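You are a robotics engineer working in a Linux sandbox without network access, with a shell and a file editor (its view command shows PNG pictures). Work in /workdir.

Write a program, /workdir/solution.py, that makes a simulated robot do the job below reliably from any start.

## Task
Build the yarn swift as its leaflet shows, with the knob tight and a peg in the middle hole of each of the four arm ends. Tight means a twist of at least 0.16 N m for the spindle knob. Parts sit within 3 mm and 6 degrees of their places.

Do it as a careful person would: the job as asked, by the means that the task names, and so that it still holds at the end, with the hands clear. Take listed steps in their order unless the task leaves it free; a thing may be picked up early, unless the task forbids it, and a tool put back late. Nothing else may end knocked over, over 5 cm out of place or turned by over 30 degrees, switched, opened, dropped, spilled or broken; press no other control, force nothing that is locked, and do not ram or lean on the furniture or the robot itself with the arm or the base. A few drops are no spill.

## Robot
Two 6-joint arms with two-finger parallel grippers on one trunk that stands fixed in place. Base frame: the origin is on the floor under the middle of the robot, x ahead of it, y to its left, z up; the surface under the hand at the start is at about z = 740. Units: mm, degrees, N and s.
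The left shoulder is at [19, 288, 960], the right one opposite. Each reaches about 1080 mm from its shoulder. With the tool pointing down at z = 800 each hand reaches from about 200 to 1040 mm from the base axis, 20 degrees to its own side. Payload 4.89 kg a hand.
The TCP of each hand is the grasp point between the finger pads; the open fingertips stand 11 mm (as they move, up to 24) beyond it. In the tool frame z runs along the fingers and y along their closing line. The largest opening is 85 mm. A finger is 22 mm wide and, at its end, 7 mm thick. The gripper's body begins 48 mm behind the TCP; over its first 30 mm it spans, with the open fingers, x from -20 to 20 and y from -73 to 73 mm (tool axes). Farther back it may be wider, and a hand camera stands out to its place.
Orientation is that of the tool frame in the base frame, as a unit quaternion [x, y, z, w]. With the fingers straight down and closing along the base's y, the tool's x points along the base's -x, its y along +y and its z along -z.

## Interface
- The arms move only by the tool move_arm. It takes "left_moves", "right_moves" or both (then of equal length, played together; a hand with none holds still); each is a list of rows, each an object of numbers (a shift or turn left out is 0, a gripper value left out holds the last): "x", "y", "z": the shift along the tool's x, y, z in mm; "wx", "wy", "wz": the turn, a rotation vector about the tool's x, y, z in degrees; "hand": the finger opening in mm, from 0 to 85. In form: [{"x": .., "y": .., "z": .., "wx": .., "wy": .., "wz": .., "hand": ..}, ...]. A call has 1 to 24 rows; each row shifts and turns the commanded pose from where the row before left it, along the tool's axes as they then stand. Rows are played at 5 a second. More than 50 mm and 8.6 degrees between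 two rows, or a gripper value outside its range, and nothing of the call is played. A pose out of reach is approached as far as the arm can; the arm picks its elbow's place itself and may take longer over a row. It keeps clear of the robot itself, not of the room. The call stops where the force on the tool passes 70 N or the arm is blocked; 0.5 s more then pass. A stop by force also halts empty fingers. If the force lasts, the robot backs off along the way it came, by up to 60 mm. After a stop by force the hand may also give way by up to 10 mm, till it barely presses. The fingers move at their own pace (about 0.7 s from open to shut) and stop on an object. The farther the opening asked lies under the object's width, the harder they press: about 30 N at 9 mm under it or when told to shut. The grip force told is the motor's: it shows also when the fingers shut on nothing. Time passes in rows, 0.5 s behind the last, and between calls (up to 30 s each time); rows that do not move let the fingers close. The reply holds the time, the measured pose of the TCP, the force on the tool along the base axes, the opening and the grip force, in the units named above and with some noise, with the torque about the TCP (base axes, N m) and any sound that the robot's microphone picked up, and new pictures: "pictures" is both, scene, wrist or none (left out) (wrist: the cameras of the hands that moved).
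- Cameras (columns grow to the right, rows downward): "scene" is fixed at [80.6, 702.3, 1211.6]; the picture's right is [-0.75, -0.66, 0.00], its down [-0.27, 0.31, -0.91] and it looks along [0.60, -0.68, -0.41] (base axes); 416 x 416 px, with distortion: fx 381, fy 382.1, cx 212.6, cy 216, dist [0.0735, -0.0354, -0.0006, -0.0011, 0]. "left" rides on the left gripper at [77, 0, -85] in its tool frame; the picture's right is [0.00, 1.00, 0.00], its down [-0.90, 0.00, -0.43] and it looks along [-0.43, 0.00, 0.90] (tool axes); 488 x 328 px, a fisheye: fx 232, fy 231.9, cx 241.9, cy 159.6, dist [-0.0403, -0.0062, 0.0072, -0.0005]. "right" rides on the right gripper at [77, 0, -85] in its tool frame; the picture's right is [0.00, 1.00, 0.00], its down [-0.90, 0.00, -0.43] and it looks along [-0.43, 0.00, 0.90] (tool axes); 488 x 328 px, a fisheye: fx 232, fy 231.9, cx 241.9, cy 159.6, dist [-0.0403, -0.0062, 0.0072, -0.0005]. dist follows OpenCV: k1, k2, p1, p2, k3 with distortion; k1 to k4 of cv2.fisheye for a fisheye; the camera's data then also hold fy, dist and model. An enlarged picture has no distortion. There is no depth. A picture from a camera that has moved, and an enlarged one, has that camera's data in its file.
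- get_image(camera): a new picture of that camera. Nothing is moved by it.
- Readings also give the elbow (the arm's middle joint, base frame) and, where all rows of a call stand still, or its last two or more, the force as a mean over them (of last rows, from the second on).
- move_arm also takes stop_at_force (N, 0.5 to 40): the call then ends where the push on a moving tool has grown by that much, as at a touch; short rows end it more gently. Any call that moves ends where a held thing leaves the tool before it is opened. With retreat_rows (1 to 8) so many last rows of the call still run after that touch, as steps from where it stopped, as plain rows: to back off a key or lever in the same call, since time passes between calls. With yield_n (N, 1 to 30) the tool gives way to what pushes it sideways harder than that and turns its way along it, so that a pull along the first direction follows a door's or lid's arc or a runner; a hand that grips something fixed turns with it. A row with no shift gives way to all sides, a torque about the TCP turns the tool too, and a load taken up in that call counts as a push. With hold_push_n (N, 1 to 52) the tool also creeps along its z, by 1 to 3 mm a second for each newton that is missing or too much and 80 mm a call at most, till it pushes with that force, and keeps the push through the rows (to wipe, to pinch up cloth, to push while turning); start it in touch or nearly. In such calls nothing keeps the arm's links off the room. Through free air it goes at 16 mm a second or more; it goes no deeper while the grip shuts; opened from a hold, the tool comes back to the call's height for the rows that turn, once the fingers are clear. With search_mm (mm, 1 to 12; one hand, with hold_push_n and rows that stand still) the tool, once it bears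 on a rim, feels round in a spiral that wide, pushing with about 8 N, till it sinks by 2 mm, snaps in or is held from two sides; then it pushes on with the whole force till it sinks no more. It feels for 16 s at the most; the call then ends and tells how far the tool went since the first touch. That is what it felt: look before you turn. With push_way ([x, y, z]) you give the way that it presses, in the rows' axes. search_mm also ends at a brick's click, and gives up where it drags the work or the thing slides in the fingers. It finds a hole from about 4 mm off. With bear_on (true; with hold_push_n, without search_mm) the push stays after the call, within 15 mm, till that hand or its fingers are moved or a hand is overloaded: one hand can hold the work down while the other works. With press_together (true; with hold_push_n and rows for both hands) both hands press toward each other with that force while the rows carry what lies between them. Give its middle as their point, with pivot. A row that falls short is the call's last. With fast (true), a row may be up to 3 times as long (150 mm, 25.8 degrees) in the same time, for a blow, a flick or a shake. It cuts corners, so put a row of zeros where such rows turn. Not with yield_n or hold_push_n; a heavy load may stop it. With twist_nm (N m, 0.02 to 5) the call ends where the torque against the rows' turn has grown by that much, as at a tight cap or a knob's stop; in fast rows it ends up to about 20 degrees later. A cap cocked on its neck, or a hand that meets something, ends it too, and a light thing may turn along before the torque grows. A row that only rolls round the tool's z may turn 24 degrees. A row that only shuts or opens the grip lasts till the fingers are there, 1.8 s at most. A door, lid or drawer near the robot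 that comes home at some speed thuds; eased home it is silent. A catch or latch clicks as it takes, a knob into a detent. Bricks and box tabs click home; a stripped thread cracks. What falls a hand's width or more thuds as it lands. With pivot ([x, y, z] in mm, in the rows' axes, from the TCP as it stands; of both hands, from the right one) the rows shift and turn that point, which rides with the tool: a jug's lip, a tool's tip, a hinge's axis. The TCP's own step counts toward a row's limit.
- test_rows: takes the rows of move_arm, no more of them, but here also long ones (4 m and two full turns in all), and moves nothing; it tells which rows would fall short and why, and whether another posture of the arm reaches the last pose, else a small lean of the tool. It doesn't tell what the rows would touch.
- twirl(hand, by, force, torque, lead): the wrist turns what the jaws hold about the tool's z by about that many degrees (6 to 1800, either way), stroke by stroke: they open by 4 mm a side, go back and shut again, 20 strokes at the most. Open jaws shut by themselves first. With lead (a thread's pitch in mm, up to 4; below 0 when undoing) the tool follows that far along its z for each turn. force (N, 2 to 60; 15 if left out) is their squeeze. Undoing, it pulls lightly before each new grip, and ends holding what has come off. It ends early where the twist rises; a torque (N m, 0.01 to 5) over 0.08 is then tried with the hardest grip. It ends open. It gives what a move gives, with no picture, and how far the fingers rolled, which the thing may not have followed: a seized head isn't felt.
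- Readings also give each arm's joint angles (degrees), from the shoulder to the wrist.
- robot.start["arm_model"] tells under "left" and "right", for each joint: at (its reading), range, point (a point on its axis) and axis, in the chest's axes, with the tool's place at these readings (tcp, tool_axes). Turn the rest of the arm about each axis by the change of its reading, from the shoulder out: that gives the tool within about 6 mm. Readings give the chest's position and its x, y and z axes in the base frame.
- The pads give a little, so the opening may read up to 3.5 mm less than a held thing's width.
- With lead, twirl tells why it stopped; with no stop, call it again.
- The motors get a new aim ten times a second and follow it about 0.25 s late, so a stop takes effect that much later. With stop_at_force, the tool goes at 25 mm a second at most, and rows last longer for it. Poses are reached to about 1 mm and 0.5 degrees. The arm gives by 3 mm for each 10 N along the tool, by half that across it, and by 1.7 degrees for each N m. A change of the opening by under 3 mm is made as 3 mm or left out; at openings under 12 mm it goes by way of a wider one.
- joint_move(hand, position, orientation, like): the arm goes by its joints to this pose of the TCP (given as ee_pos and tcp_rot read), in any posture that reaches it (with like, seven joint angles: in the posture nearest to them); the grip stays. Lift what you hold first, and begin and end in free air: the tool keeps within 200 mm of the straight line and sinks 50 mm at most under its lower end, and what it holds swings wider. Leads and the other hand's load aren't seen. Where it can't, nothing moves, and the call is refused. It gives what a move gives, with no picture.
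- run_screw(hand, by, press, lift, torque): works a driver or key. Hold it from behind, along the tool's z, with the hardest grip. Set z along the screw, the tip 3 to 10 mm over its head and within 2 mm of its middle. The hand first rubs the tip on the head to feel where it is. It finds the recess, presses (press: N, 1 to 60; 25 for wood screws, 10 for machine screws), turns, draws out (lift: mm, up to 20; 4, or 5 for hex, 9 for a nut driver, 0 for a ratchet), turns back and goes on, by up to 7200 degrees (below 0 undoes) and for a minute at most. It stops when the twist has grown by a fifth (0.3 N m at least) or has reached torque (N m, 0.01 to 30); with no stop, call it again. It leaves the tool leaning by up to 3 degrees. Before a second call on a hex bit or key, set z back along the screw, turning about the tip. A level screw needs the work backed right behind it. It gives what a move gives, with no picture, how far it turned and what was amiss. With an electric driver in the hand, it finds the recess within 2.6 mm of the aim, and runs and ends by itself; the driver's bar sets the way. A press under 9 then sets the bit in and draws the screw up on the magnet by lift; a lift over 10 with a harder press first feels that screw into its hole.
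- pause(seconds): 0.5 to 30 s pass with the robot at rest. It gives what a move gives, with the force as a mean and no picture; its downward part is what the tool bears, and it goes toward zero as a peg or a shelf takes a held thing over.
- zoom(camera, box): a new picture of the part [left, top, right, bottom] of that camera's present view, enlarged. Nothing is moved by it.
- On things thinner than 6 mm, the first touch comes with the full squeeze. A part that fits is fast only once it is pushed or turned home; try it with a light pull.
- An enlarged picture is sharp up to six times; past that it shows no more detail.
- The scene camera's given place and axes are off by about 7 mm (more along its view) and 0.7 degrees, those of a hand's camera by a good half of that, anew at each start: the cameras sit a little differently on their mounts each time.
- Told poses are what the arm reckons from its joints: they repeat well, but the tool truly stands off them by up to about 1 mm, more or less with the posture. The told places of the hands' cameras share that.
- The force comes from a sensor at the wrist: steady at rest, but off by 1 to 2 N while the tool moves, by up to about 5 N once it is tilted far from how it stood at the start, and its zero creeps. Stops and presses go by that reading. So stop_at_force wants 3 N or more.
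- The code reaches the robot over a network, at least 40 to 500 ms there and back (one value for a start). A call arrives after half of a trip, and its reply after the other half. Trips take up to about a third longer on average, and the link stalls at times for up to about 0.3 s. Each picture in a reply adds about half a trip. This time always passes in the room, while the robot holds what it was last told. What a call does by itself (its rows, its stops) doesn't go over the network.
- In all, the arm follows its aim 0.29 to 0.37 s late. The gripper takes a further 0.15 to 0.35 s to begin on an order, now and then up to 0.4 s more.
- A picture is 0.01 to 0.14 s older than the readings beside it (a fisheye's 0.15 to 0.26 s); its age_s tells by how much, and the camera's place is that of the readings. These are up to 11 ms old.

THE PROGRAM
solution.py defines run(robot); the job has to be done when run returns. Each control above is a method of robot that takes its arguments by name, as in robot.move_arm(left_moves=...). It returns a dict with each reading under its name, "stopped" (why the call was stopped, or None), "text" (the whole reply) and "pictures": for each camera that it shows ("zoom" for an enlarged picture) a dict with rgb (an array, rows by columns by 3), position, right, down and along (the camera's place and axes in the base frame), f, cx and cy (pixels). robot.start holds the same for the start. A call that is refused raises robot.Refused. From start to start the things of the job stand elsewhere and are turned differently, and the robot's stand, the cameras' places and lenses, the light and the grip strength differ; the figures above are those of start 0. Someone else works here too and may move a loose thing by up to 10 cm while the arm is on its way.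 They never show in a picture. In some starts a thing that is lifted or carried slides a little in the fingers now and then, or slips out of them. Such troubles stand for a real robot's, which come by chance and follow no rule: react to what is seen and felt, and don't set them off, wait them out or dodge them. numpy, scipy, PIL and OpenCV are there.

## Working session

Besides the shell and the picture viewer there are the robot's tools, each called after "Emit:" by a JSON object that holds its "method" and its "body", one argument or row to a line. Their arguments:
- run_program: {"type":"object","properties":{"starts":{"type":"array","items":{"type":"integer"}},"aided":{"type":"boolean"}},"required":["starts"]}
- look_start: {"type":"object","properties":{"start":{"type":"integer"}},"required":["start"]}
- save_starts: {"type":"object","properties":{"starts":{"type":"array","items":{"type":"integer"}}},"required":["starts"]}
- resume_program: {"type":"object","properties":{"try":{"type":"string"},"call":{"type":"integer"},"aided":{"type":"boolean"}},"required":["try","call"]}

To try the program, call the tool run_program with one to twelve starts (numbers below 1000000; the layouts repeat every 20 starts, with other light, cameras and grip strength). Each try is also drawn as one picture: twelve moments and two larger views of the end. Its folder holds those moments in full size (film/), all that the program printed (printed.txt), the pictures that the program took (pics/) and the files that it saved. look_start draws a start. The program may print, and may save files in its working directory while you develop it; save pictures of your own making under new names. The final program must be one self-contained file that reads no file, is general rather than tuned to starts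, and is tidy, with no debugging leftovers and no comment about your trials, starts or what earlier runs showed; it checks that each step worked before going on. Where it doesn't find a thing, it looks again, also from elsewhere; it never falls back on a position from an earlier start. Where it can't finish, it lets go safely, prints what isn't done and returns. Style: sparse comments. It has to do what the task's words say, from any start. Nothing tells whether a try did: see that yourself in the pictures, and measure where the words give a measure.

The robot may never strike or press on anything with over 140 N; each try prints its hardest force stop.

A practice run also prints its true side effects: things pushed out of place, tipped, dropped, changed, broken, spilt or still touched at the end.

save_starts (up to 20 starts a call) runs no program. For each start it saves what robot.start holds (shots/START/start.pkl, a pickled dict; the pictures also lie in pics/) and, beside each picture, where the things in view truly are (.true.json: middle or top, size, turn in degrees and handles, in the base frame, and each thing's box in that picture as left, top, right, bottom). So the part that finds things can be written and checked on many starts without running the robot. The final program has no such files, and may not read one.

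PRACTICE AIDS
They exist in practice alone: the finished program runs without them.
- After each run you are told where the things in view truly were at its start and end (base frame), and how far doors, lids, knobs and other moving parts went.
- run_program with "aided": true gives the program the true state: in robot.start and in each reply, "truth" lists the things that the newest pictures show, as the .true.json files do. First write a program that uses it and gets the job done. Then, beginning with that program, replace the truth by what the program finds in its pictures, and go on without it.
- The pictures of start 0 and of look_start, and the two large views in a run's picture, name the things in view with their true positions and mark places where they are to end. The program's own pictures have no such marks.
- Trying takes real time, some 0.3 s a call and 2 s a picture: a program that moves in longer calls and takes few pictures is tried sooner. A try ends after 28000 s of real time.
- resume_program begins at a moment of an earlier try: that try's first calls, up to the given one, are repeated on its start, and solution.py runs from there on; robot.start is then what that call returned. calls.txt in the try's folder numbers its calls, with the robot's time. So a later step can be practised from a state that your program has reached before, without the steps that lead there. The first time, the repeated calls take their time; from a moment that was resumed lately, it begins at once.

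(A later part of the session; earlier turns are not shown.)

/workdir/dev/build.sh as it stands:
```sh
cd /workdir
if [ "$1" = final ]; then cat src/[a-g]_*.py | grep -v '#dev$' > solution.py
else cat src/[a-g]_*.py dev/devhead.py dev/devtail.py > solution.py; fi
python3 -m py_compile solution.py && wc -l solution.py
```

Emit:
{"method": "run_program", "body": {
  "starts": [200,201,202,203,204,205,206,207,208,209,210,211],
  "aided": true
}}

```text
start 200: the program ran to its end; ended at 1149 s after 655 calls; force stops 0; side effects: none; picture: runs/063_start200/film.png
truly, at the start (base frame, mm): spindle foot middle [786.0, 3.0, 790.0], turned 80.0 degrees; cross foot middle [677.0, 273.0, 760.0], turned 92.0 degrees; bearing collar middle [597.0, 314.0, 766.0], turned 39.0 degrees; pale swift arm middle [526.0, 248.0, 759.0], turned -89.0 degrees; dark swift arm middle [595.0, -135.0, 759.0], turned -89.0 degrees; swift peg middle [691.0, -213.0, 810.0], turned -89.0 degrees; swift peg middle [692.0, -273.0, 810.0], turned -89.0 degrees; swift peg middle [751.0, -212.0, 810.0], turned -89.0 degrees; swift peg middle [752.0, -272.0, 810.0], turned -89.0 degrees; spindle knob middle [667.0, -95.0, 764.0], turned -16.0 degrees; swift board middle [665.0, 61.0, 753.0], turned -89.0 degrees; yellow baby jumper middle [972.0, -209.0, 769.0], its own corners (two of the hem, then the upper outer ends) [[931.0, -138.0, 746.0], [1038.0, -320.0, 749.0], [1023.0, -180.0, 748.0], [1015.0, -181.0, 745.0]], the middle of its top edge [1009.0, -152.0, 759.0], 21% lying open; finishing basket middle [975.0, -225.0, 780.0], turned -90.0 degrees
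truly, at the end (base frame, mm): spindle foot middle [654.0, 50.0, 790.0], turned 134.0 degrees; cross foot middle [653.0, 50.0, 760.0], turned 44.0 degrees; bearing collar middle [654.0, 50.0, 784.0], turned 17.0 degrees; pale swift arm middle [654.0, 50.0, 807.0], turned 134.0 degrees; dark swift arm middle [654.0, 50.0, 807.0], turned 44.0 degrees; swift peg middle [757.0, 149.0, 859.0], turned 89.0 degrees; swift peg middle [554.0, 152.0, 859.0], turned 89.0 degrees; swift peg middle [552.0, -49.0, 859.0], turned -61.0 degrees; swift peg middle [753.0, -53.0, 859.0], turned 89.0 degrees; spindle knob middle [654.0, 50.0, 830.0], turned 3.0 degrees
Mishap: the spindle foot slipped out of the fingers
Mishap: the cross foot is not where it should be
Mishap: the cross foot slipped out of the fingers
Mishap: the collar slipped out of the fingers
The swift is built.
clock 1148 real 1894

start 201: the program ran to its end; ended at 963 s after 639 calls; force stops 0; side effects: none; picture: runs/063_start201/film.png
truly, at the start (base frame, mm): spindle foot middle [887.0, -127.0, 790.0], turned 89.0 degrees; cross foot middle [851.0, 212.0, 760.0], turned -86.0 degrees; bearing collar middle [732.0, 284.0, 766.0], turned -125.0 degrees; pale swift arm middle [625.0, 200.0, 759.0], turned -90.0 degrees; dark swift arm middle [683.0, -185.0, 759.0], turned -90.0 degrees; swift peg middle [777.0, -266.0, 810.0], turned -90.0 degrees; swift peg middle [776.0, -326.0, 810.0], turned -90.0 degrees; swift peg middle [837.0, -266.0, 810.0], turned -90.0 degrees; swift peg middle [836.0, -326.0, 810.0], turned -90.0 degrees; spindle knob middle [748.0, -137.0, 764.0], turned 74.0 degrees; swift board middle [759.0, 9.0, 753.0], turned -90.0 degrees
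truly, at the end (base frame, mm): spindle foot middle [728.0, 48.0, 790.0], turned 134.0 degrees; cross foot middle [728.0, 48.0, 760.0], turned -136.0 degrees; bearing collar middle [728.0, 48.0, 784.0], turned -136.0 degrees; pale swift arm middle [728.0, 48.0, 807.0], turned 133.0 degrees; dark swift arm middle [728.0, 48.0, 807.0], turned -137.0 degrees; swift peg middle [833.0, 146.0, 859.0], turned 88.0 degrees; swift peg middle [825.0, -57.0, 859.0], turned 88.0 degrees; swift peg middle [624.0, -49.0, 859.0], turned -63.0 degrees; swift peg middle [631.0, 152.0, 859.0], turned 88.0 degrees; spindle knob middle [728.0, 48.0, 830.0], turned 111.0 degrees
Mishap: the spindle foot slipped out of the fingers
Mishap: the collar slipped out of the fingers
Mishap: the dark arm slipped out of the fingers
Mishap: the dark arm slipped out of the fingers
The swift is built.
clock 962 real 1777

start 202: the program ran to its end; ended at 886 s after 600 calls; force stops 0; side effects: none; picture: runs/063_start202/film.png
truly, at the start (base frame, mm): spindle foot middle [802.0, -34.0, 790.0], turned 86.0 degrees; cross foot middle [655.0, 480.0, 760.0], turned -118.0 degrees; bearing collar middle [778.0, 371.0, 766.0], turned -100.0 degrees; pale swift arm middle [521.0, 350.0, 759.0], turned -91.0 degrees; dark swift arm middle [577.0, -36.0, 759.0], turned -91.0 degrees; swift peg middle [670.0, -117.0, 810.0], turned -91.0 degrees; swift peg middle [670.0, -177.0, 810.0], turned -91.0 degrees; swift peg middle [730.0, -118.0, 810.0], turned -91.0 degrees; swift peg middle [730.0, -178.0, 810.0], turned -91.0 degrees; spindle knob middle [632.0, 23.0, 764.0], turned -90.0 degrees; swift board middle [654.0, 158.0, 753.0], turned -91.0 degrees; yellow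 baby jumper middle [972.0, -109.0, 769.0], its own corners (two of the hem, then the upper outer ends) [[931.0, -38.0, 746.0], [1038.0, -219.0, 749.0], [1023.0, -79.0, 748.0], [1015.0, -81.0, 745.0]], the middle of its top edge [1009.0, -52.0, 759.0], 21% lying open; finishing basket middle [975.0, -125.0, 780.0], turned -90.0 degrees
truly, at the end (base frame, mm): spindle foot middle [620.0, 136.0, 790.0], turned 21.0 degrees; cross foot middle [620.0, 136.0, 760.0], turned 111.0 degrees; bearing collar middle [620.0, 136.0, 784.0], turned -127.0 degrees; pale swift arm middle [620.0, 136.0, 807.0], turned 23.0 degrees; dark swift arm middle [621.0, 136.0, 807.0], turned -67.0 degrees; swift peg middle [489.0, 79.0, 859.0], turned -111.0 degrees; swift peg middle [678.0, 5.0, 859.0], turned -21.0 degrees; swift peg middle [751.0, 192.0, 859.0], turned -22.0 degrees; swift peg middle [565.0, 267.0, 859.0], turned -22.0 degrees; spindle knob middle [620.0, 136.0, 830.0], turned -74.0 degrees
Mishap: the cross foot slipped out of the fingers
Mishap: the pale arm slipped out of the fingers
Mishap: the dark arm slipped out of the fingers
Mishap: the knob slipped out of the fingers
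The swift is built.
clock 886 real 1517

start 203: the program ran to its end; ended at 1165 s after 651 calls; force stops 0; side effects: none; picture: runs/063_start203/film.png
truly, at the start (base frame, mm): spindle foot middle [747.0, -22.0, 790.0], turned 65.0 degrees; cross foot middle [747.0, 301.0, 760.0], turned 86.0 degrees; bearing collar middle [609.0, 250.0, 766.0], turned -84.0 degrees; pale swift arm middle [513.0, 191.0, 759.0], turned -90.0 degrees; dark swift arm middle [562.0, -3.0, 759.0], turned -91.0 degrees; swift peg middle [668.0, -274.0, 810.0], turned -90.0 degrees; swift peg middle [668.0, -334.0, 810.0], turned -90.0 degrees; swift peg middle [728.0, -274.0, 810.0], turned -90.0 degrees; swift peg middle [728.0, -334.0, 810.0], turned -90.0 degrees; spindle knob middle [639.0, -148.0, 764.0], turned 119.0 degrees; swift board middle [648.0, 1.0, 753.0], turned -90.0 degrees
truly, at the end (base frame, mm): spindle foot middle [636.0, 70.0, 790.0], turned 130.0 degrees; cross foot middle [636.0, 70.0, 760.0], turned 40.0 degrees; bearing collar middle [636.0, 70.0, 784.0], turned -91.0 degrees; pale swift arm middle [636.0, 70.0, 807.0], turned 130.0 degrees; dark swift arm middle [636.0, 70.0, 807.0], turned 40.0 degrees; swift peg middle [746.0, 162.0, 859.0], turned 85.0 degrees; swift peg middle [545.0, 180.0, 859.0], turned 85.0 degrees; swift peg middle [527.0, -21.0, 859.0], turned -65.0 degrees; swift peg middle [727.0, -40.0, 859.0], turned 175.0 degrees; spindle knob middle [636.0, 70.0, 830.0], turned 135.0 degrees
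Mishap: the dark arm slipped out of the fingers
Mishap: the spindle foot slipped out of the fingers
Mishap: the spindle foot is not where it should be
Mishap: the peg slipped out of the fingers
The swift is built.
clock 1165 real 1895

start 204: the program ran to its end; ended at 1129 s after 590 calls; force stops 0; side effects: none; picture: runs/063_start204/film.png
truly, at the start (base frame, mm): spindle foot middle [883.0, 69.0, 790.0], turned -77.0 degrees; cross foot middle [791.0, 358.0, 760.0], turned -93.0 degrees; bearing collar middle [894.0, 313.0, 766.0], turned -43.0 degrees; pale swift arm middle [634.0, 254.0, 759.0], turned -91.0 degrees; dark swift arm middle [691.0, -132.0, 759.0], turned -91.0 degrees; swift peg middle [784.0, -213.0, 810.0], turned -91.0 degrees; swift peg middle [783.0, -273.0, 810.0], turned -91.0 degrees; swift peg middle [844.0, -214.0, 810.0], turned -91.0 degrees; swift peg middle [843.0, -274.0, 810.0], turned -91.0 degrees; spindle knob middle [748.0, -118.0, 764.0], turned 88.0 degrees; swift board middle [767.0, 62.0, 753.0], turned -91.0 degrees
truly, at the end (base frame, mm): spindle foot middle [727.0, 54.0, 790.0], turned -160.0 degrees; cross foot middle [727.0, 54.0, 760.0], turned -70.0 degrees; bearing collar middle [727.0, 54.0, 784.0], turned -48.0 degrees; pale swift arm middle [727.0, 54.0, 807.0], turned 20.0 degrees; dark swift arm middle [727.0, 54.0, 807.0], turned 110.0 degrees; swift peg middle [863.0, 102.0, 859.0], turned 50.0 degrees; swift peg middle [678.0, 189.0, 859.0], turned 50.0 degrees; swift peg middle [592.0, 6.0, 859.0], turned -71.0 degrees; swift peg middle [775.0, -81.0, 859.0], turned 155.0 degrees; spindle knob middle [727.0, 54.0, 830.0], turned 101.0 degrees
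Mishap: the cross foot slipped out of the fingers
Mishap: the dark arm slipped out of the fingers
Mishap: the peg slipped out of the fingers
The swift is built.
clock 1129 real 1887

start 205: the program ran to its end; ended at 993 s after 685 calls; force stops 0; side effects: none; picture: runs/063_start205/film.png
truly, at the start (base frame, mm): spindle foot middle [670.0, 237.0, 790.0], turned 5.0 degrees; cross foot middle [645.0, 415.0, 760.0], turned -90.0 degrees; bearing collar middle [583.0, 481.0, 766.0], turned 72.0 degrees; pale swift arm middle [475.0, 350.0, 759.0], turned -90.0 degrees; dark swift arm middle [536.0, -35.0, 759.0], turned -90.0 degrees; swift peg middle [630.0, -115.0, 810.0], turned -90.0 degrees; swift peg middle [630.0, -175.0, 810.0], turned -90.0 degrees; swift peg middle [690.0, -115.0, 810.0], turned -90.0 degrees; swift peg middle [690.0, -175.0, 810.0], turned -90.0 degrees; spindle knob middle [590.0, -33.0, 764.0], turned -35.0 degrees; swift board middle [610.0, 160.0, 753.0], turned -90.0 degrees; yellow baby jumper middle [922.0, -109.0, 769.0], its own corners (two of the hem, then the upper outer ends) [[881.0, -38.0, 746.0], [988.0, -220.0, 749.0], [973.0, -80.0, 748.0], [965.0, -81.0, 745.0]], the middle of its top edge [959.0, -52.0, 759.0], 21% lying open
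truly, at the end (base frame, mm): spindle foot middle [590.0, 119.0, 790.0], turned 25.0 degrees; cross foot middle [591.0, 119.0, 760.0], turned -65.0 degrees; bearing collar middle [590.0, 120.0, 784.0], turned 39.0 degrees; pale swift arm middle [618.0, 96.0, 784.0], turned -125.0 degrees; dark swift arm middle [603.0, 369.0, 759.0], turned 46.0 degrees; swift peg middle [630.0, -115.0, 810.0], turned -90.0 degrees; swift peg middle [630.0, -175.0, 810.0], turned -90.0 degrees; swift peg middle [690.0, -115.0, 810.0], turned -90.0 degrees; swift peg middle [690.0, -175.0, 810.0], turned -90.0 degrees; spindle knob middle [590.0, -33.0, 764.0], turned -35.0 degrees
Mishap: the dark arm slipped out of the fingers
Mishap: the spindle foot is not where it should be
Mishap: the cross foot slipped out of the fingers
Mishap: the left hand was stopped: stopped in row 1 (left hand): the held thing left the tool; the commanded pose is now the measured one
Mishap: not found: pale arm
Mishap: the pale arm slipped out of the fingers
Mishap: the pale arm is not where it should be
Mishap: not found: pale arm
Mishap: not found: pale arm
Mishap: not found: pale arm
Mishap: not found: pale arm
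Not done: the pale arm is not fitted; the dark arm is not fitted; the knob is not fitted; the knob is not tight; 4 of the arm ends have no peg
clock 993 real 1346

start 206: the program ran to its end; ended at 991 s after 615 calls; force stops 0; side effects: none; picture: runs/063_start206/film.png
truly, at the start (base frame, mm): spindle foot middle [721.0, 81.0, 790.0], turned -130.0 degrees; cross foot middle [699.0, 395.0, 760.0], turned -154.0 degrees; bearing collar middle [712.0, 261.0, 766.0], turned -55.0 degrees; pale swift arm middle [525.0, 250.0, 759.0], turned -90.0 degrees; dark swift arm middle [586.0, -135.0, 759.0], turned -90.0 degrees; swift peg middle [680.0, -215.0, 810.0], turned -90.0 degrees; swift peg middle [680.0, -275.0, 810.0], turned -90.0 degrees; swift peg middle [740.0, -215.0, 810.0], turned -90.0 degrees; swift peg middle [740.0, -275.0, 810.0], turned -90.0 degrees; spindle knob middle [636.0, -125.0, 764.0], turned -98.0 degrees; swift board middle [660.0, 60.0, 753.0], turned -90.0 degrees
truly, at the end (base frame, mm): spindle foot middle [644.0, 68.0, 790.0], turned -49.0 degrees; cross foot middle [644.0, 68.0, 760.0], turned -139.0 degrees; bearing collar middle [644.0, 68.0, 784.0], turned -76.0 degrees; pale swift arm middle [644.0, 68.0, 807.0], turned -48.0 degrees; dark swift arm middle [644.0, 68.0, 807.0], turned 41.0 degrees; swift peg middle [751.0, 163.0, 859.0], turned 87.0 degrees; swift peg middle [549.0, 175.0, 859.0], turned 72.0 degrees; swift peg middle [538.0, -26.0, 859.0], turned -64.0 degrees; swift peg middle [739.0, -39.0, 859.0], turned 177.0 degrees; spindle knob middle [644.0, 68.0, 830.0], turned -67.0 degrees
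Mishap: the spindle foot slipped out of the fingers
Mishap: the pale arm slipped out of the fingers
Mishap: the knob slipped out of the fingers
The swift is built.
clock 991 real 1686

start 207: the program ran to its end; ended at 1035 s after 751 calls; force stops 0; side effects: none; picture: runs/063_start207/film.png
truly, at the start (base frame, mm): spindle foot middle [867.0, 166.0, 790.0], turned 94.0 degrees; cross foot middle [770.0, 414.0, 760.0], turned 94.0 degrees; bearing collar middle [708.0, 436.0, 766.0], turned -170.0 degrees; pale swift arm middle [615.0, 295.0, 759.0], turned -88.0 degrees; dark swift arm middle [687.0, -88.0, 759.0], turned -88.0 degrees; swift peg middle [783.0, -165.0, 810.0], turned -88.0 degrees; swift peg middle [785.0, -225.0, 810.0], turned -88.0 degrees; swift peg middle [843.0, -164.0, 810.0], turned -88.0 degrees; swift peg middle [845.0, -224.0, 810.0], turned -88.0 degrees; spindle knob middle [768.0, -67.0, 764.0], turned 115.0 degrees; swift board middle [756.0, 109.0, 753.0], turned -88.0 degrees
truly, at the end (base frame, mm): spindle foot middle [751.0, 9.0, 790.0], turned 22.0 degrees; cross foot middle [751.0, 9.0, 760.0], turned 112.0 degrees; bearing collar middle [751.0, 9.0, 784.0], turned 157.0 degrees; pale swift arm middle [751.0, 9.0, 807.0], turned 23.0 degrees; dark swift arm middle [751.0, 9.0, 807.0], turned 113.0 degrees; swift peg middle [883.0, 65.0, 859.0], turned 68.0 degrees; swift peg middle [694.0, 143.0, 852.0], turned 54.0 degrees; swift peg middle [619.0, -47.0, 859.0], turned -67.0 degrees; swift peg middle [927.0, -565.0, 748.0], turned -82.0 degrees; spindle knob middle [751.0, 9.0, 830.0], turned 127.0 degrees
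Mishap: the spindle foot slipped out of the fingers
Mishap: the cross foot slipped out of the fingers
Mishap: the peg slipped out of the fingers
Mishap: no room to go on, wherever the swift stands
Mishap: the swift caught on something
Mishap: the peg is not where it should be
Mishap: no room to go on, wherever the swift stands
Mishap: the peg is not where it should be
Mishap: no room to go on, wherever the swift stands
Mishap: no room to go on, wherever the swift stands
Mishap: no room to go on, wherever the swift stands
Not done: 1 of the arm ends have no peg
clock 1035 real 1783

start 208: the program ran to its end; ended at 1005 s after 650 calls; force stops 0; side effects: none; picture: runs/063_start208/film.png
truly, at the start (base frame, mm): spindle foot middle [826.0, 63.0, 790.0], turned 122.0 degrees; cross foot middle [823.0, 410.0, 760.0], turned -56.0 degrees; bearing collar middle [686.0, 377.0, 766.0], turned -31.0 degrees; pale swift arm middle [619.0, 295.0, 759.0], turned -89.0 degrees; dark swift arm middle [688.0, -89.0, 759.0], turned -89.0 degrees; swift peg middle [784.0, -166.0, 810.0], turned -89.0 degrees; swift peg middle [786.0, -226.0, 810.0], turned -89.0 degrees; swift peg middle [844.0, -165.0, 810.0], turned -89.0 degrees; swift peg middle [846.0, -225.0, 810.0], turned -89.0 degrees; spindle knob middle [768.0, -92.0, 764.0], turned -89.0 degrees; swift board middle [758.0, 108.0, 753.0], turned -89.0 degrees
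truly, at the end (base frame, mm): spindle foot middle [775.0, 107.0, 790.0], turned 148.0 degrees; cross foot middle [774.0, 106.0, 760.0], turned 58.0 degrees; bearing collar middle [775.0, 106.0, 784.0], turned -56.0 degrees; pale swift arm middle [775.0, 106.0, 807.0], turned 147.0 degrees; dark swift arm middle [775.0, 106.0, 807.0], turned -123.0 degrees; swift peg middle [852.0, 227.0, 859.0], turned 102.0 degrees; swift peg middle [895.0, 28.0, 859.0], turned 87.0 degrees; swift peg middle [655.0, 185.0, 859.0], turned 179.0 degrees; swift peg middle [697.0, -14.0, 859.0], turned -62.0 degrees; spindle knob middle [775.0, 107.0, 830.0], turned -37.0 degrees
Mishap: the cross foot slipped out of the fingers
Mishap: the dark arm slipped out of the fingers
Mishap: the peg slipped out of the fingers
Mishap: the swift caught on something
The swift is built.
clock 1005 real 1732

start 209: the program ran to its end; ended at 1357 s after 814 calls; force stops 0; side effects: none; picture: runs/063_start209/film.png
truly, at the start (base frame, mm): spindle foot middle [905.0, 171.0, 790.0], turned -83.0 degrees; cross foot middle [794.0, 412.0, 760.0], turned 12.0 degrees; bearing collar middle [798.0, 307.0, 766.0], turned -149.0 degrees; pale swift arm middle [632.0, 303.0, 759.0], turned -90.0 degrees; dark swift arm middle [690.0, -83.0, 759.0], turned -90.0 degrees; swift peg middle [784.0, -164.0, 810.0], turned -90.0 degrees; swift peg middle [783.0, -224.0, 810.0], turned -90.0 degrees; swift peg middle [844.0, -164.0, 810.0], turned -90.0 degrees; swift peg middle [843.0, -224.0, 810.0], turned -90.0 degrees; spindle knob middle [765.0, -56.0, 764.0], turned 142.0 degrees; swift board middle [766.0, 112.0, 753.0], turned -90.0 degrees
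truly, at the end (base frame, mm): spindle foot middle [736.0, 68.0, 790.0], turned -54.0 degrees; cross foot middle [735.0, 68.0, 760.0], turned 36.0 degrees; bearing collar middle [736.0, 68.0, 784.0], turned 111.0 degrees; pale swift arm middle [736.0, 69.0, 807.0], turned 125.0 degrees; dark swift arm middle [736.0, 69.0, 807.0], turned -145.0 degrees; swift peg middle [853.0, 151.0, 859.0], turned 80.0 degrees; swift peg middle [619.0, -13.0, 859.0], turned -159.0 degrees; swift peg middle [818.0, -49.0, 859.0], turned 170.0 degrees; swift peg middle [653.0, 186.0, 859.0], turned 80.0 degrees; spindle knob middle [736.0, 68.0, 830.0], turned 155.0 degrees
Mishap: the spindle foot slipped out of the fingers
Mishap: the collar slipped out of the fingers
Mishap: the collar is not where it should be
Mishap: the peg slipped out of the fingers
Mishap: no room to go on, wherever the swift stands
Mishap: no room to go on, wherever the swift stands
Mishap: no room to go on, wherever the swift stands
Mishap: the peg is not where it should be
Mishap: no room to go on, wherever the swift stands
Mishap: the peg is not where it should be
The swift is built.
clock 1356 real 2478

start 210: the program ran to its end; ended at 869 s after 613 calls; force stops 0; side effects: none; picture: runs/063_start210/film.png
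truly, at the start (base frame, mm): spindle foot middle [715.0, -30.0, 790.0], turned -94.0 degrees; cross foot middle [711.0, 299.0, 760.0], turned -104.0 degrees; bearing collar middle [573.0, 268.0, 766.0], turned 87.0 degrees; pale swift arm middle [520.0, 190.0, 759.0], turned -89.0 degrees; dark swift arm middle [590.0, -194.0, 759.0], turned -89.0 degrees; swift peg middle [686.0, -271.0, 810.0], turned -89.0 degrees; swift peg middle [687.0, -331.0, 810.0], turned -89.0 degrees; swift peg middle [746.0, -270.0, 810.0], turned -89.0 degrees; swift peg middle [747.0, -330.0, 810.0], turned -89.0 degrees; spindle knob middle [669.0, -197.0, 764.0], turned -89.0 degrees; swift board middle [659.0, 3.0, 753.0], turned -89.0 degrees; swift leaflet middle [969.0, 131.0, 873.0], turned -89.0 degrees
truly, at the end (base frame, mm): spindle foot middle [642.0, 99.0, 790.0], turned -60.0 degrees; cross foot middle [641.0, 99.0, 760.0], turned -150.0 degrees; bearing collar middle [642.0, 99.0, 784.0], turned 80.0 degrees; pale swift arm middle [642.0, 99.0, 807.0], turned 120.0 degrees; dark swift arm middle [642.0, 99.0, 807.0], turned 30.0 degrees; swift peg middle [714.0, -25.0, 859.0], turned 179.0 degrees; swift peg middle [765.0, 171.0, 859.0], turned 165.0 degrees; swift peg middle [518.0, 27.0, 859.0], turned -60.0 degrees; swift peg middle [570.0, 223.0, 859.0], turned 75.0 degrees; spindle knob middle [642.0, 99.0, 830.0], turned -61.0 degrees
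Mishap: the collar slipped out of the fingers
Mishap: the pale arm slipped out of the fingers
Mishap: the knob is not where it should be
Mishap: the knob slipped out of the fingers
The swift is built.
clock 868 real 1460

start 211: the program ran to its end; ended at 1081 s after 615 calls; force stops 0; side effects: none; picture: runs/063_start211/film.png
truly, at the start (base frame, mm): spindle foot middle [802.0, 38.0, 790.0], turned 70.0 degrees; cross foot middle [760.0, 346.0, 760.0], turned -104.0 degrees; bearing collar middle [660.0, 318.0, 766.0], turned -74.0 degrees; pale swift arm middle [575.0, 250.0, 759.0], turned -90.0 degrees; dark swift arm middle [636.0, -135.0, 759.0], turned -90.0 degrees; swift peg middle [730.0, -215.0, 810.0], turned -90.0 degrees; swift peg middle [730.0, -275.0, 810.0], turned -90.0 degrees; swift peg middle [790.0, -215.0, 810.0], turned -90.0 degrees; swift peg middle [790.0, -275.0, 810.0], turned -90.0 degrees; spindle knob middle [718.0, -162.0, 764.0], turned 136.0 degrees; swift board middle [710.0, 60.0, 753.0], turned -90.0 degrees
truly, at the end (base frame, mm): spindle foot middle [695.0, 69.0, 790.0], turned 113.0 degrees; cross foot middle [695.0, 69.0, 760.0], turned -157.0 degrees; bearing collar middle [695.0, 69.0, 784.0], turned -83.0 degrees; pale swift arm middle [695.0, 69.0, 807.0], turned -68.0 degrees; dark swift arm middle [695.0, 69.0, 807.0], turned 22.0 degrees; swift peg middle [827.0, 124.0, 859.0], turned 67.0 degrees; swift peg middle [640.0, 202.0, 859.0], turned 54.0 degrees; swift peg middle [563.0, 14.0, 859.0], turned 52.0 degrees; swift peg middle [749.0, -63.0, 859.0], turned 157.0 degrees; spindle knob middle [695.0, 69.0, 830.0], turned 135.0 degrees
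Mishap: the pale arm slipped out of the fingers
Mishap: the knob slipped out of the fingers
Mishap: the peg slipped out of the fingers
The swift is built.
clock 1080 real 1853
```

```bash
cd /workdir; grep -v "awry\|lands\|arrive\|sees" runs/063_start205/notes.txt | awk '/SABOTAGE pale/{f=1} f' | grep -v "spot \(stand\|knob\|dark\|feet\|collar\)" | cut -c1-150 | head -40; grep "awry pale" runs/063_start205/notes.txt | awk '$(NF-8)>0.5' | tail -12 | cut -c1-140
```

```text
 867 awry pale arm [615.38  93.53 782.12  52.22   5.88] 0.44 OFF [-1.8 -2.6  6.1] -3 tilt 90
 884 awry pale arm [774.64  15.04 764.51  86.17   5.58] 0.19 OFF [156.6 -81.7 -11.5] 31 tilt 90
 884 awry pale arm [499.5  -88.92 779.64  55.34   7.67] 0.27 OFF [-119.6 -185.1    3.6] 0 tilt 90
 903 awry pale arm [612.56  95.84 779.94  49.79   5.69] 0.38 OFF [-4.8  0.2  3.9] -5 tilt 90
 903 awry pale arm [607.03  61.99 781.94 117.45   5.37] 0.25 OFF [-10.9 -34.8   5.9] 62 tilt 90
 903 awry pale arm [690.05 213.03 777.12  61.06   9.59] 0.28 OFF [ 70.9 116.3   1. ] 6 tilt 90
 936 awry pale arm [623.58 103.11 781.56  54.28   5.35] 0.20 OFF [5.4 6.4 5.5] -1 tilt 90
 936 awry pale arm [630.44 -34.63 784.    95.51   5.4 ] 0.19 OFF [  12.3 -129.9    8. ] 41 tilt 90
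 954 awry pale arm [ 514.6  -101.48  765.84   90.62    1.72] 0.09 OFF [-103.3 -197.7  -10.2] 36 tilt 90
 954 awry pale arm [626.92  98.47 779.84  54.44   7.96] 0.18 OFF [9.8 1.8 3.8] -1 tilt 90
 954 awry pale arm [765.55  47.3  779.41  89.76   4.53] 0.27 OFF [148.2 -48.7   3.4] 35 tilt 90
 974 awry pale arm [721.11 221.62 764.2   54.4    3.22] 0.29 OFF [102.7 125.7 -11.8] -1 tilt 90
```

View /workdir/runs/063_start205/film.png

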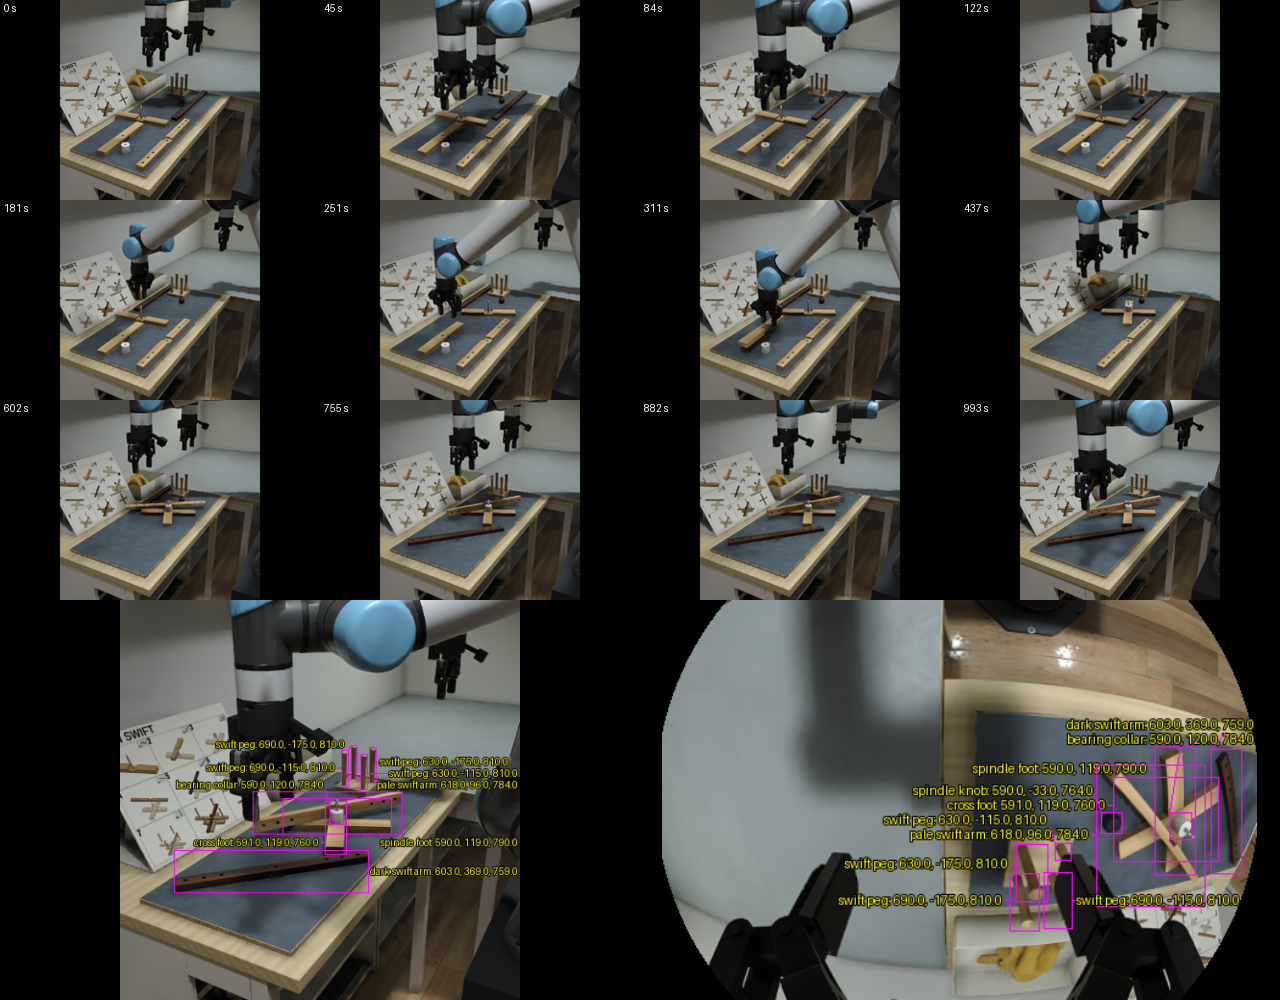

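```bash
cd /workdir && for s in 207 209; do echo == $s; grep -v "awry\|lands\|arrive\|sees\|peg push\|peg touch\|peg level" runs/063_start$s/notes.txt | awk '/SABOTAGE peg/{f=1} f' | grep -v "spot \(stand\|arms\)\| feet\|see arms" | awk '!/spot peg/ || /0\.[6-9][0-9] OFF/' | cut -c1-150 | head -48; done
```

```text
== 207
 704 SABOTAGE peg 4 [([592.0, 16.0, 859.0], 3), ([778.0, -70.0, 851.0], 1), ([843.0, -164.0, 810.0], 0), ([826.0, -224.0, 817.0], 20)]
 704 TROUBLE the peg slipped out of the fingers
 704 -- recover  call 499
 709 spot peg right [ 945.71 -289.9   747.96  101.45   76.61] 0.79 OFF [108.4 -11.1 -55.7] 0 tilt 20
 709 -- set_pegs  call 518
 709 -- turn_arms  call 518
 735 gripped pale arm left 30.00 [0.  0.9 0.2]
 748 -- pick peg call 531
 758 see peg [ 1.    0.56  0.   -0.    0.  ] 0.86 OFF [-0.2  0.6  0.5] 0 tilt 0
 761 see peg [-0.32  0.02  0.   -0.    0.  ] 0.89 OFF [-0.5  0.6  0.5] 0 tilt 0
 766 gripped peg right 14.80 [ 0.1 -0.9 -0.9]
 767 -- set_peg  call 540
 774 see pale arm [ 0.18 -0.9  -0.04 -0.14  0.84] 0.89 OFF [-1.2 -0.1 -0. ] 0 tilt 0
 774 load peg [-0.09  0.1   0.73  0.    0.15] 0.86 OFF [-1.1  0.2  1.2] 0 tilt 0
 806 TROUBLE no room to go on, wherever the swift stands
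 806 -- recover  call 560
 819 spot peg right [603.11  15.84 770.85  19.28  84.43] 0.73 OFF [ 63.8  22.7 -82.6] 0 tilt 2
 819 -- set_pegs  call 580
 819 DRAG [ 27.06 -61.98   0.  ]
 844 gripped knob left 31.20 [-1.   0.9  0.5]
 847 TROUBLE the swift caught on something
 847 -- recover  call 588
 856 spot peg right [ 729.37   -3.5   772.83 -156.8    80.71] 0.63 OFF [ 63.2  12.3 -76.9] 0 tilt 2
 856 -- set_pegs  call 608
 856 DRAG [-20.76  63.56   0.  ]
 879 gripped knob left 31.20 [-0.5 -0.2  0.5]
 886 -- pick peg call 620
 896 see peg [-3.13  1.26  0.34 -0.54  4.58] 0.12 OFF [ 80.5 -44.1 -76.3] 0 tilt 2
 896 TROUBLE the peg is not where it should be
 896 -- recover  call 624
 904 spot peg right [ 943.49 -291.35  751.81   98.88   80.3 ] 0.63 OFF [  7.9 329.7  13.5] 0 tilt 89
 904 -- set_pegs  call 644
 904 TROUBLE no room to go on, wherever the swift stands
 904 -- recover  call 644
 925 spot peg right [ 603.7    21.09  779.46 -133.7    91.35] 0.65 OFF [ 61.6  21.6 -80.9] 0 tilt 2
 925 -- set_pegs  call 662
 925 DRAG [ 25.32 -71.55   0.  ]
 950 gripped knob left 31.20 [-0.5  1.2  0.4]
 957 -- pick peg call 674
 968 see peg [ 1.1   0.27 -5.71 -0.    3.77] 0.07 OFF [ 32.   88.6 -85.6] 0 tilt 2
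 968 TROUBLE the peg is not where it should be
 968 -- recover  call 678
 976 spot peg right [ 945.15 -278.53  748.02   99.41   79.85] 0.61 OFF [  53.3 -287.6 -100.8] 0 tilt 2
 976 spot peg right [ 735.1   -10.03  770.22 -157.78   85.86] 0.60 OFF [ 63.1  15.1 -84.6] 0 tilt 2
 976 spot peg right [ 765.25   -8.05  798.59 -155.69  102.87] 0.62 OFF [-66.6 -50.1 -73.2] 0 tilt 2
 976 -- set_pegs  call 698
 976 TROUBLE no room to go on, wherever the swift stands
 976 -- recover  call 698
== 209
 729 SABOTAGE peg 1 [([616.0, -15.0, 851.0], 0), ([704.0, -175.0, 759.0], 89), ([843.0, -164.0, 810.0], 0), ([843.0, -224.0, 810.0], 0)]
 729 TROUBLE the peg slipped out of the fingers
 729 -- recover  call 512
 737 spot peg right [ 709.13 -233.81  758.05  -86.06   91.48] 0.91 OFF [ 1.7 -1.4 -2.4] 0 tilt 89
 737 -- set_pegs  call 529
 737 -- pick peg call 529
 750 see peg [-0.79 -0.05 -0.   -0.    0.  ] 0.98 OFF [ 0.3 -1.2  0.5] 0 tilt 0
 754 see peg [ 0.07 -0.15 -0.   -0.    0.  ] 0.86 OFF [ 0.2 -1.3  0.5] 0 tilt 0
 758 gripped peg right 14.30 [ 0.5  0.8 -0.3]
 760 -- set_peg  call 538
 767 see pale arm [-0.76 -0.35 -0.03  0.01  0.5 ] 0.96 OFF [ 1.  -0.4 -0. ] -0 tilt 0
 767 load peg [ 0.08 -0.22  0.42 -0.    0.16] 0.84 OFF [ 0.1 -1.   0. ] 0 tilt 0
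 794 -- pick peg call 557
 799 see peg [0.01 1.02 0.   0.   0.  ] 0.93 OFF [ 0.9 -1.   0.5] 0 tilt 0
 802 see peg [-0.21  0.04 -0.    0.    0.  ] 0.91 OFF [ 0.7 -1.1  0.5] 0 tilt 0
 807 gripped peg right 14.30 [ 0.6  0.6 -0.2]
 808 -- set_peg  call 564
 820 see pale arm [ 0.78  0.88 -0.   -0.1   0.73] 0.97 OFF [-0.2 -1.3 -0. ] -0 tilt 0
 820 load peg [-0.41  0.2  -1.87  0.    0.42] 0.86 OFF [ 0.6 -0.6 -1.5] 0 tilt 1
 847 TROUBLE no room to go on, wherever the swift stands
 847 -- recover  call 584
 866 spot peg right [ 708.95 -233.74  757.69  -86.03   90.99] 0.95 OFF [ 1.5 -1.4 -2.3] 0 tilt 89
 866 -- set_pegs  call 599
 866 TROUBLE no room to go on, wherever the swift stands
 866 -- recover  call 599
 884 spot peg right [ 708.81 -233.54  758.33  -86.06   91.35] 0.95 OFF [ 1.4 -1.2 -2. ] 0 tilt 89
 884 -- set_pegs  call 612
 884 TROUBLE no room to go on, wherever the swift stands
 884 -- recover  call 612
 904 spot peg right [ 708.99 -233.43  758.65  -87.53   90.82] 0.96 OFF [ 1.5 -1.  -1.2] 0 tilt 89
 904 -- set_pegs  call 625
 904 -- pick peg call 625
 918 see peg [0.59 0.49 0.01 0.   2.84] 0.90 OFF [ 0.7 -1.1  1.1] 0 tilt 89
 921 see peg [ 0.28 -0.31 -0.04  0.    0.11] 0.92 OFF [ 1.  -1.1  0.9] 0 tilt 89
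 926 gripped peg right 14.30 [-0.6  1.4  0.8]
 932 load peg [ 3.1  -0.16  0.18 -0.04  2.54] 0.82 OFF [-0.  -1.4 -0.9] 0 tilt 1
 935 -- lower  call 638
 937 lower peg 12.78 [1.9 3.3 1.7] True
 954 felt 11.62 [2.7 2.8 3.7]
 956 lower peg 11.52 [2.6 3.2 1.7] True
 973 felt 10.24 [3.1 2.6 3.8]
 974 lower peg 10.24 [2.8 3.3 1.4] True
 992 felt 9.01 [3.3 4.3 2.7]
 993 lower peg 9.01 [2.2 3.7 1.1] True
1010 felt 7.64 [2.8 3.7 4.2]
1012 lower peg 7.62 [2.1 3.8 1.6] True
1012 put peg [-2.46 -6.28  7.62 -0.35  0.49] [2.1 3.8 1.6]
1015 see peg [ 7.71 -3.29  0.   -0.    0.  ] 0.20 OFF [-47.1  -2.7  36.5] 0 tilt 90
```

```bash
cd /workdir && sh dev/build.sh final; python3 dev/undef.py; awk 'length>120' solution.py; grep -n "note(\|truth\|open(\|pickle" solution.py; cp -r src dev/src_064; cp solution.py dev/final_064.py; diff dev/final_059.py solution.py | grep -v "^[0-9]" | cut -c1-125 | head -150
```

```text
1648 solution.py
undefined set()
attrs set()
unused {None, '__init__', '_', 'run'}
>     def behind_load(self, uv):
>         cover = copy(self)
>         cover.rgb = np.zeros_like(self.rgb)
>         for load in self.blinds[1:]:
>             cv2.fillConvexPoly(cover.rgb, cv2.convexHull(np.int32(self.project(load.surface))), 1)
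>         return cover.sample(uv)[..., 0] > 0
> 
>     def outlook(self):
>         """The camera as it stands now, without a new picture."""
>         self.lens.told, self.lens.blinds = self.pose @ self.camera, self.body()
>         return self.lens.correct(self.mount)
> 
<         self.lens.told = self.pose @ self.camera
<         uv = np.clip(self.lens.correct(self.mount).project(points), 0, [width, height])
---
>         uv = np.clip(self.outlook().project(points), 0, [width, height])
<     rays = unit(view.eye - points)[:, None] * np.r_[1.5:20:1.5, 20:260:5][:, None]
<     ahead = norm(rays) < norm(view.eye - points)[:, None] - 35
---
>     lengths = norm(view.eye - points)[:, None] - 35
>     steps = np.r_[1.5:20:1.5, 20:lengths.max(initial=20):5]
>     rays = points[:, None] + unit(view.eye - points)[:, None] * steps[:, None]
<         covered |= ((thing.gap(points[:, None] + rays) < -0.15) & ahead).any(1)
---
>         covered |= ((thing.gap(rays) < -0.15) & (steps < lengths)).any(1)
<         weight = view.shows(uv) / norm(grid - view.eye)**2
---
>         weight = (view.shows(uv) & ~view.behind_load(uv)) / norm(grid - view.eye)**2
<         self.mat = self.base = None
---
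>         self.mat = self.base = self.site = None
>         self.random, self.variety = np.random.default_rng(0), 0
<     def nearest(self, place):
<         return min(self.hands, key=lambda hand: norm(hand.pose[:3, 3] - place))
---
>     def watcher(self, thing):
>         """The hand with the better view of a thing: the nearer one, unless its fingers or its load are in the way."""
>         def merit(view):
>             return (0.05 + in_sight(view, thing, []))**2 / norm(view.eye - thing.place)**1.5
>         return max(self.hands, key=lambda hand: merit(hand.outlook()))
<         for x, y, z, yaw in ((-40, 210, 300, 0), (40, 170, 260, 0), (-50, 300, 230, -25), (-20, 150, 280, 40)):
---
>         lookouts = (-40, 210, 300, 0), (40, 170, 260, 0), (-50, 300, 230, -25), (-20, 150, 280, 40)
>         for x, y, z, yaw in lookouts + self.random.uniform((-15, 0, -8, -12), (5, 25, 8, 12), (4, 4)) * self.variety:
<             if 'stand' in missing:
---
>             if self.base is None:
<         if due and self.find_on_spindle(self.nearest(self.base[:3, 3]), kind):
---
>         if due and self.find_on_spindle(self.watcher(Thing(kind, self.seat(kind))), kind):
<         """The likeliest places for a thing at this height: as first seen, as fitted, and the nearest hand."""
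---
>         """The likeliest places for a thing at this height: as first seen, as fitted, and the hand to look again."""
<             eye = min(views, key=lambda view: norm(view.eye - guess.place))
<             thing, share = recognise([trial], eye, (10, 10, 0, 0, 0, 3), others)
<             ranked.append((score + share * (1 if kind in ROUND else 0.3), guess, thing, self.hands[views.index(eye)]))
---
>             hand = self.watcher(trial)
>             thing, share = recognise([trial], views[self.hands.index(hand)], (10, 10, 0, 0, 0, 3), others)
>             ranked.append((score + share * (1 if kind in ROUND else 0.3), guess, thing, hand))
>             if adrift and thing.surface[:, 2].min() > MAT_Z + 5 and clearance(thing.surface, shift(), others) > 6:
>                 # nothing is known to bear it
>                 share *= 0.7
<         hand = self.nearest(self.part('stand').place)
<         for pose in sorted(self.stand_places(), key=lambda T: norm((T - hand.pose @ hand.camera)[:3, 3])):
<             if missing() and self.sees(hand, Thing('peg', pose), self.things()):
<                 self.loose.append(Thing('peg', pose))
---
>         pegs = [Thing('peg', pose) for pose in self.stand_places()]
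>         for peg in sorted(pegs, key=lambda peg: norm(self.watcher(peg).outlook().eye - peg.place)):
>             if missing() and self.sees(self.watcher(peg), peg, self.things()):
>                 self.loose.append(peg)
<             if missing() and self.sees(self.nearest(self.hole(end)[:3, 3]), self.peg_in(end), self.things(), 3, 0.6):
---
>             if missing() and self.sees(self.watcher(self.peg_in(end)), self.peg_in(end), self.things(), 3, 0.6):
<             view = self.nearest(top.place).zoom(apply(shift(*top.place), ring(8) * 130 - 40 * Z))
---
>             view = self.watcher(top).zoom(apply(shift(*top.place), ring(8) * 130 - 40 * Z))
<         if arms := self.arms():
<             tip = 3 if self.filled else 1
<             self.follow_arm(arms, self.inspect(arms, views, (5, 5, 1, tip, tip, play), self.all_but('arm')))
<         spread = (0.3, 0.3, 1, 0, 0, play) if arms else (6, 6, 0.5, 0, 0, play)
<         found = self.inspect(self.feet(), views, spread, self.all_but('foot'), 0.3 if arms else 0.5)
<         self.spin = wrap(self.spin - wrap(yaw_of(found.pose) - yaw_of(self.base))) if arms else 0.0
<         self.base = level(*found.place[:2], MAT_Z, yaw_of(found.pose))
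---
>         if not (arms := self.arms()):
>             found = self.inspect(self.feet(), views, (6, 6, 0.5, 0, 0, play), self.all_but('foot'))
>             self.base = level(*found.place[:2], MAT_Z, yaw_of(found.pose))
>             return
>         tip = 3 if self.filled else 1
>         self.follow_arm(arms, self.inspect(arms, views, (5, 5, 1, tip, tip, play), self.all_but('arm')))
>         try:
>             found = self.inspect(self.feet(), views, (1.5, 1.5, 1, 0, 0, play), self.all_but('foot'), 0.3)
>         except Trouble:
>             # the arms may hide them; what was seen from elsewhere then has to do
>             if not self.variety:
>                 raise
>         else:
>             change = yaw_of(inv(self.base) @ found.pose)
>             self.base, self.spin = self.base @ turn(Z, change), wrap(self.spin - change)
<             if max(share, better) < 0.45 and load.kind in ('spindle foot', 'peg'):
<                 again, _ = best_of(fit(trial, views, (4, 1, 11, 1, 11, 8), [], pads) for trial in slid(load, pads))
<                 again, better = fit(again, views, (4, 1, 5, 2, 6, 3), [], pads)
---
>             if share < 0.45 and better < 0.7 and load.kind in ('spindle foot', 'peg'):
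>                 rough, _ = best_of(fit(trial, views, (4, 1, 11, 1, 11, 8), [], pads) for trial in slid(load, pads))
>                 again, better = best_of([(again, better), fit(rough, views, (4, 1, 5, 2, 6, 3), [], pads)])
<     def __init__(self, robot):
<         super().__init__(robot)
<         self.random, self.variety = np.random.default_rng(0), 0
< 
<         barred = (gaps < 2.5) | awkward(ends, fingers)
---
>         barred = (gaps < 2.5 - 0.7 * self.variety) | awkward(ends, fingers)
<             self.base = self.loose.pop().pose
---
>             self.base = self.site = self.loose.pop().pose
<         site = self.base
<         if site is not None:
<             self.survey(self.wanted())
<         for hand in self.hands:
<             if hand.held:
<                 self.lay_aside(hand)
<         if len(self.built) == 1 and np.abs(apply(self.base, 130 * ring(2)) - apply(site, 130 * ring(2))).max() > 15:
---
>         try:
>             if self.base is not None:
>                 self.survey(self.wanted())
>         finally:
>             # also when something was not found: the load may hide it
>             for hand in self.hands:
>                 if hand.held:
>                     self.lay_aside(hand)
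>         if len(self.built) == 1 and norm(self.feet().surface - self.feet().at(self.site).surface).max() > 15:
```

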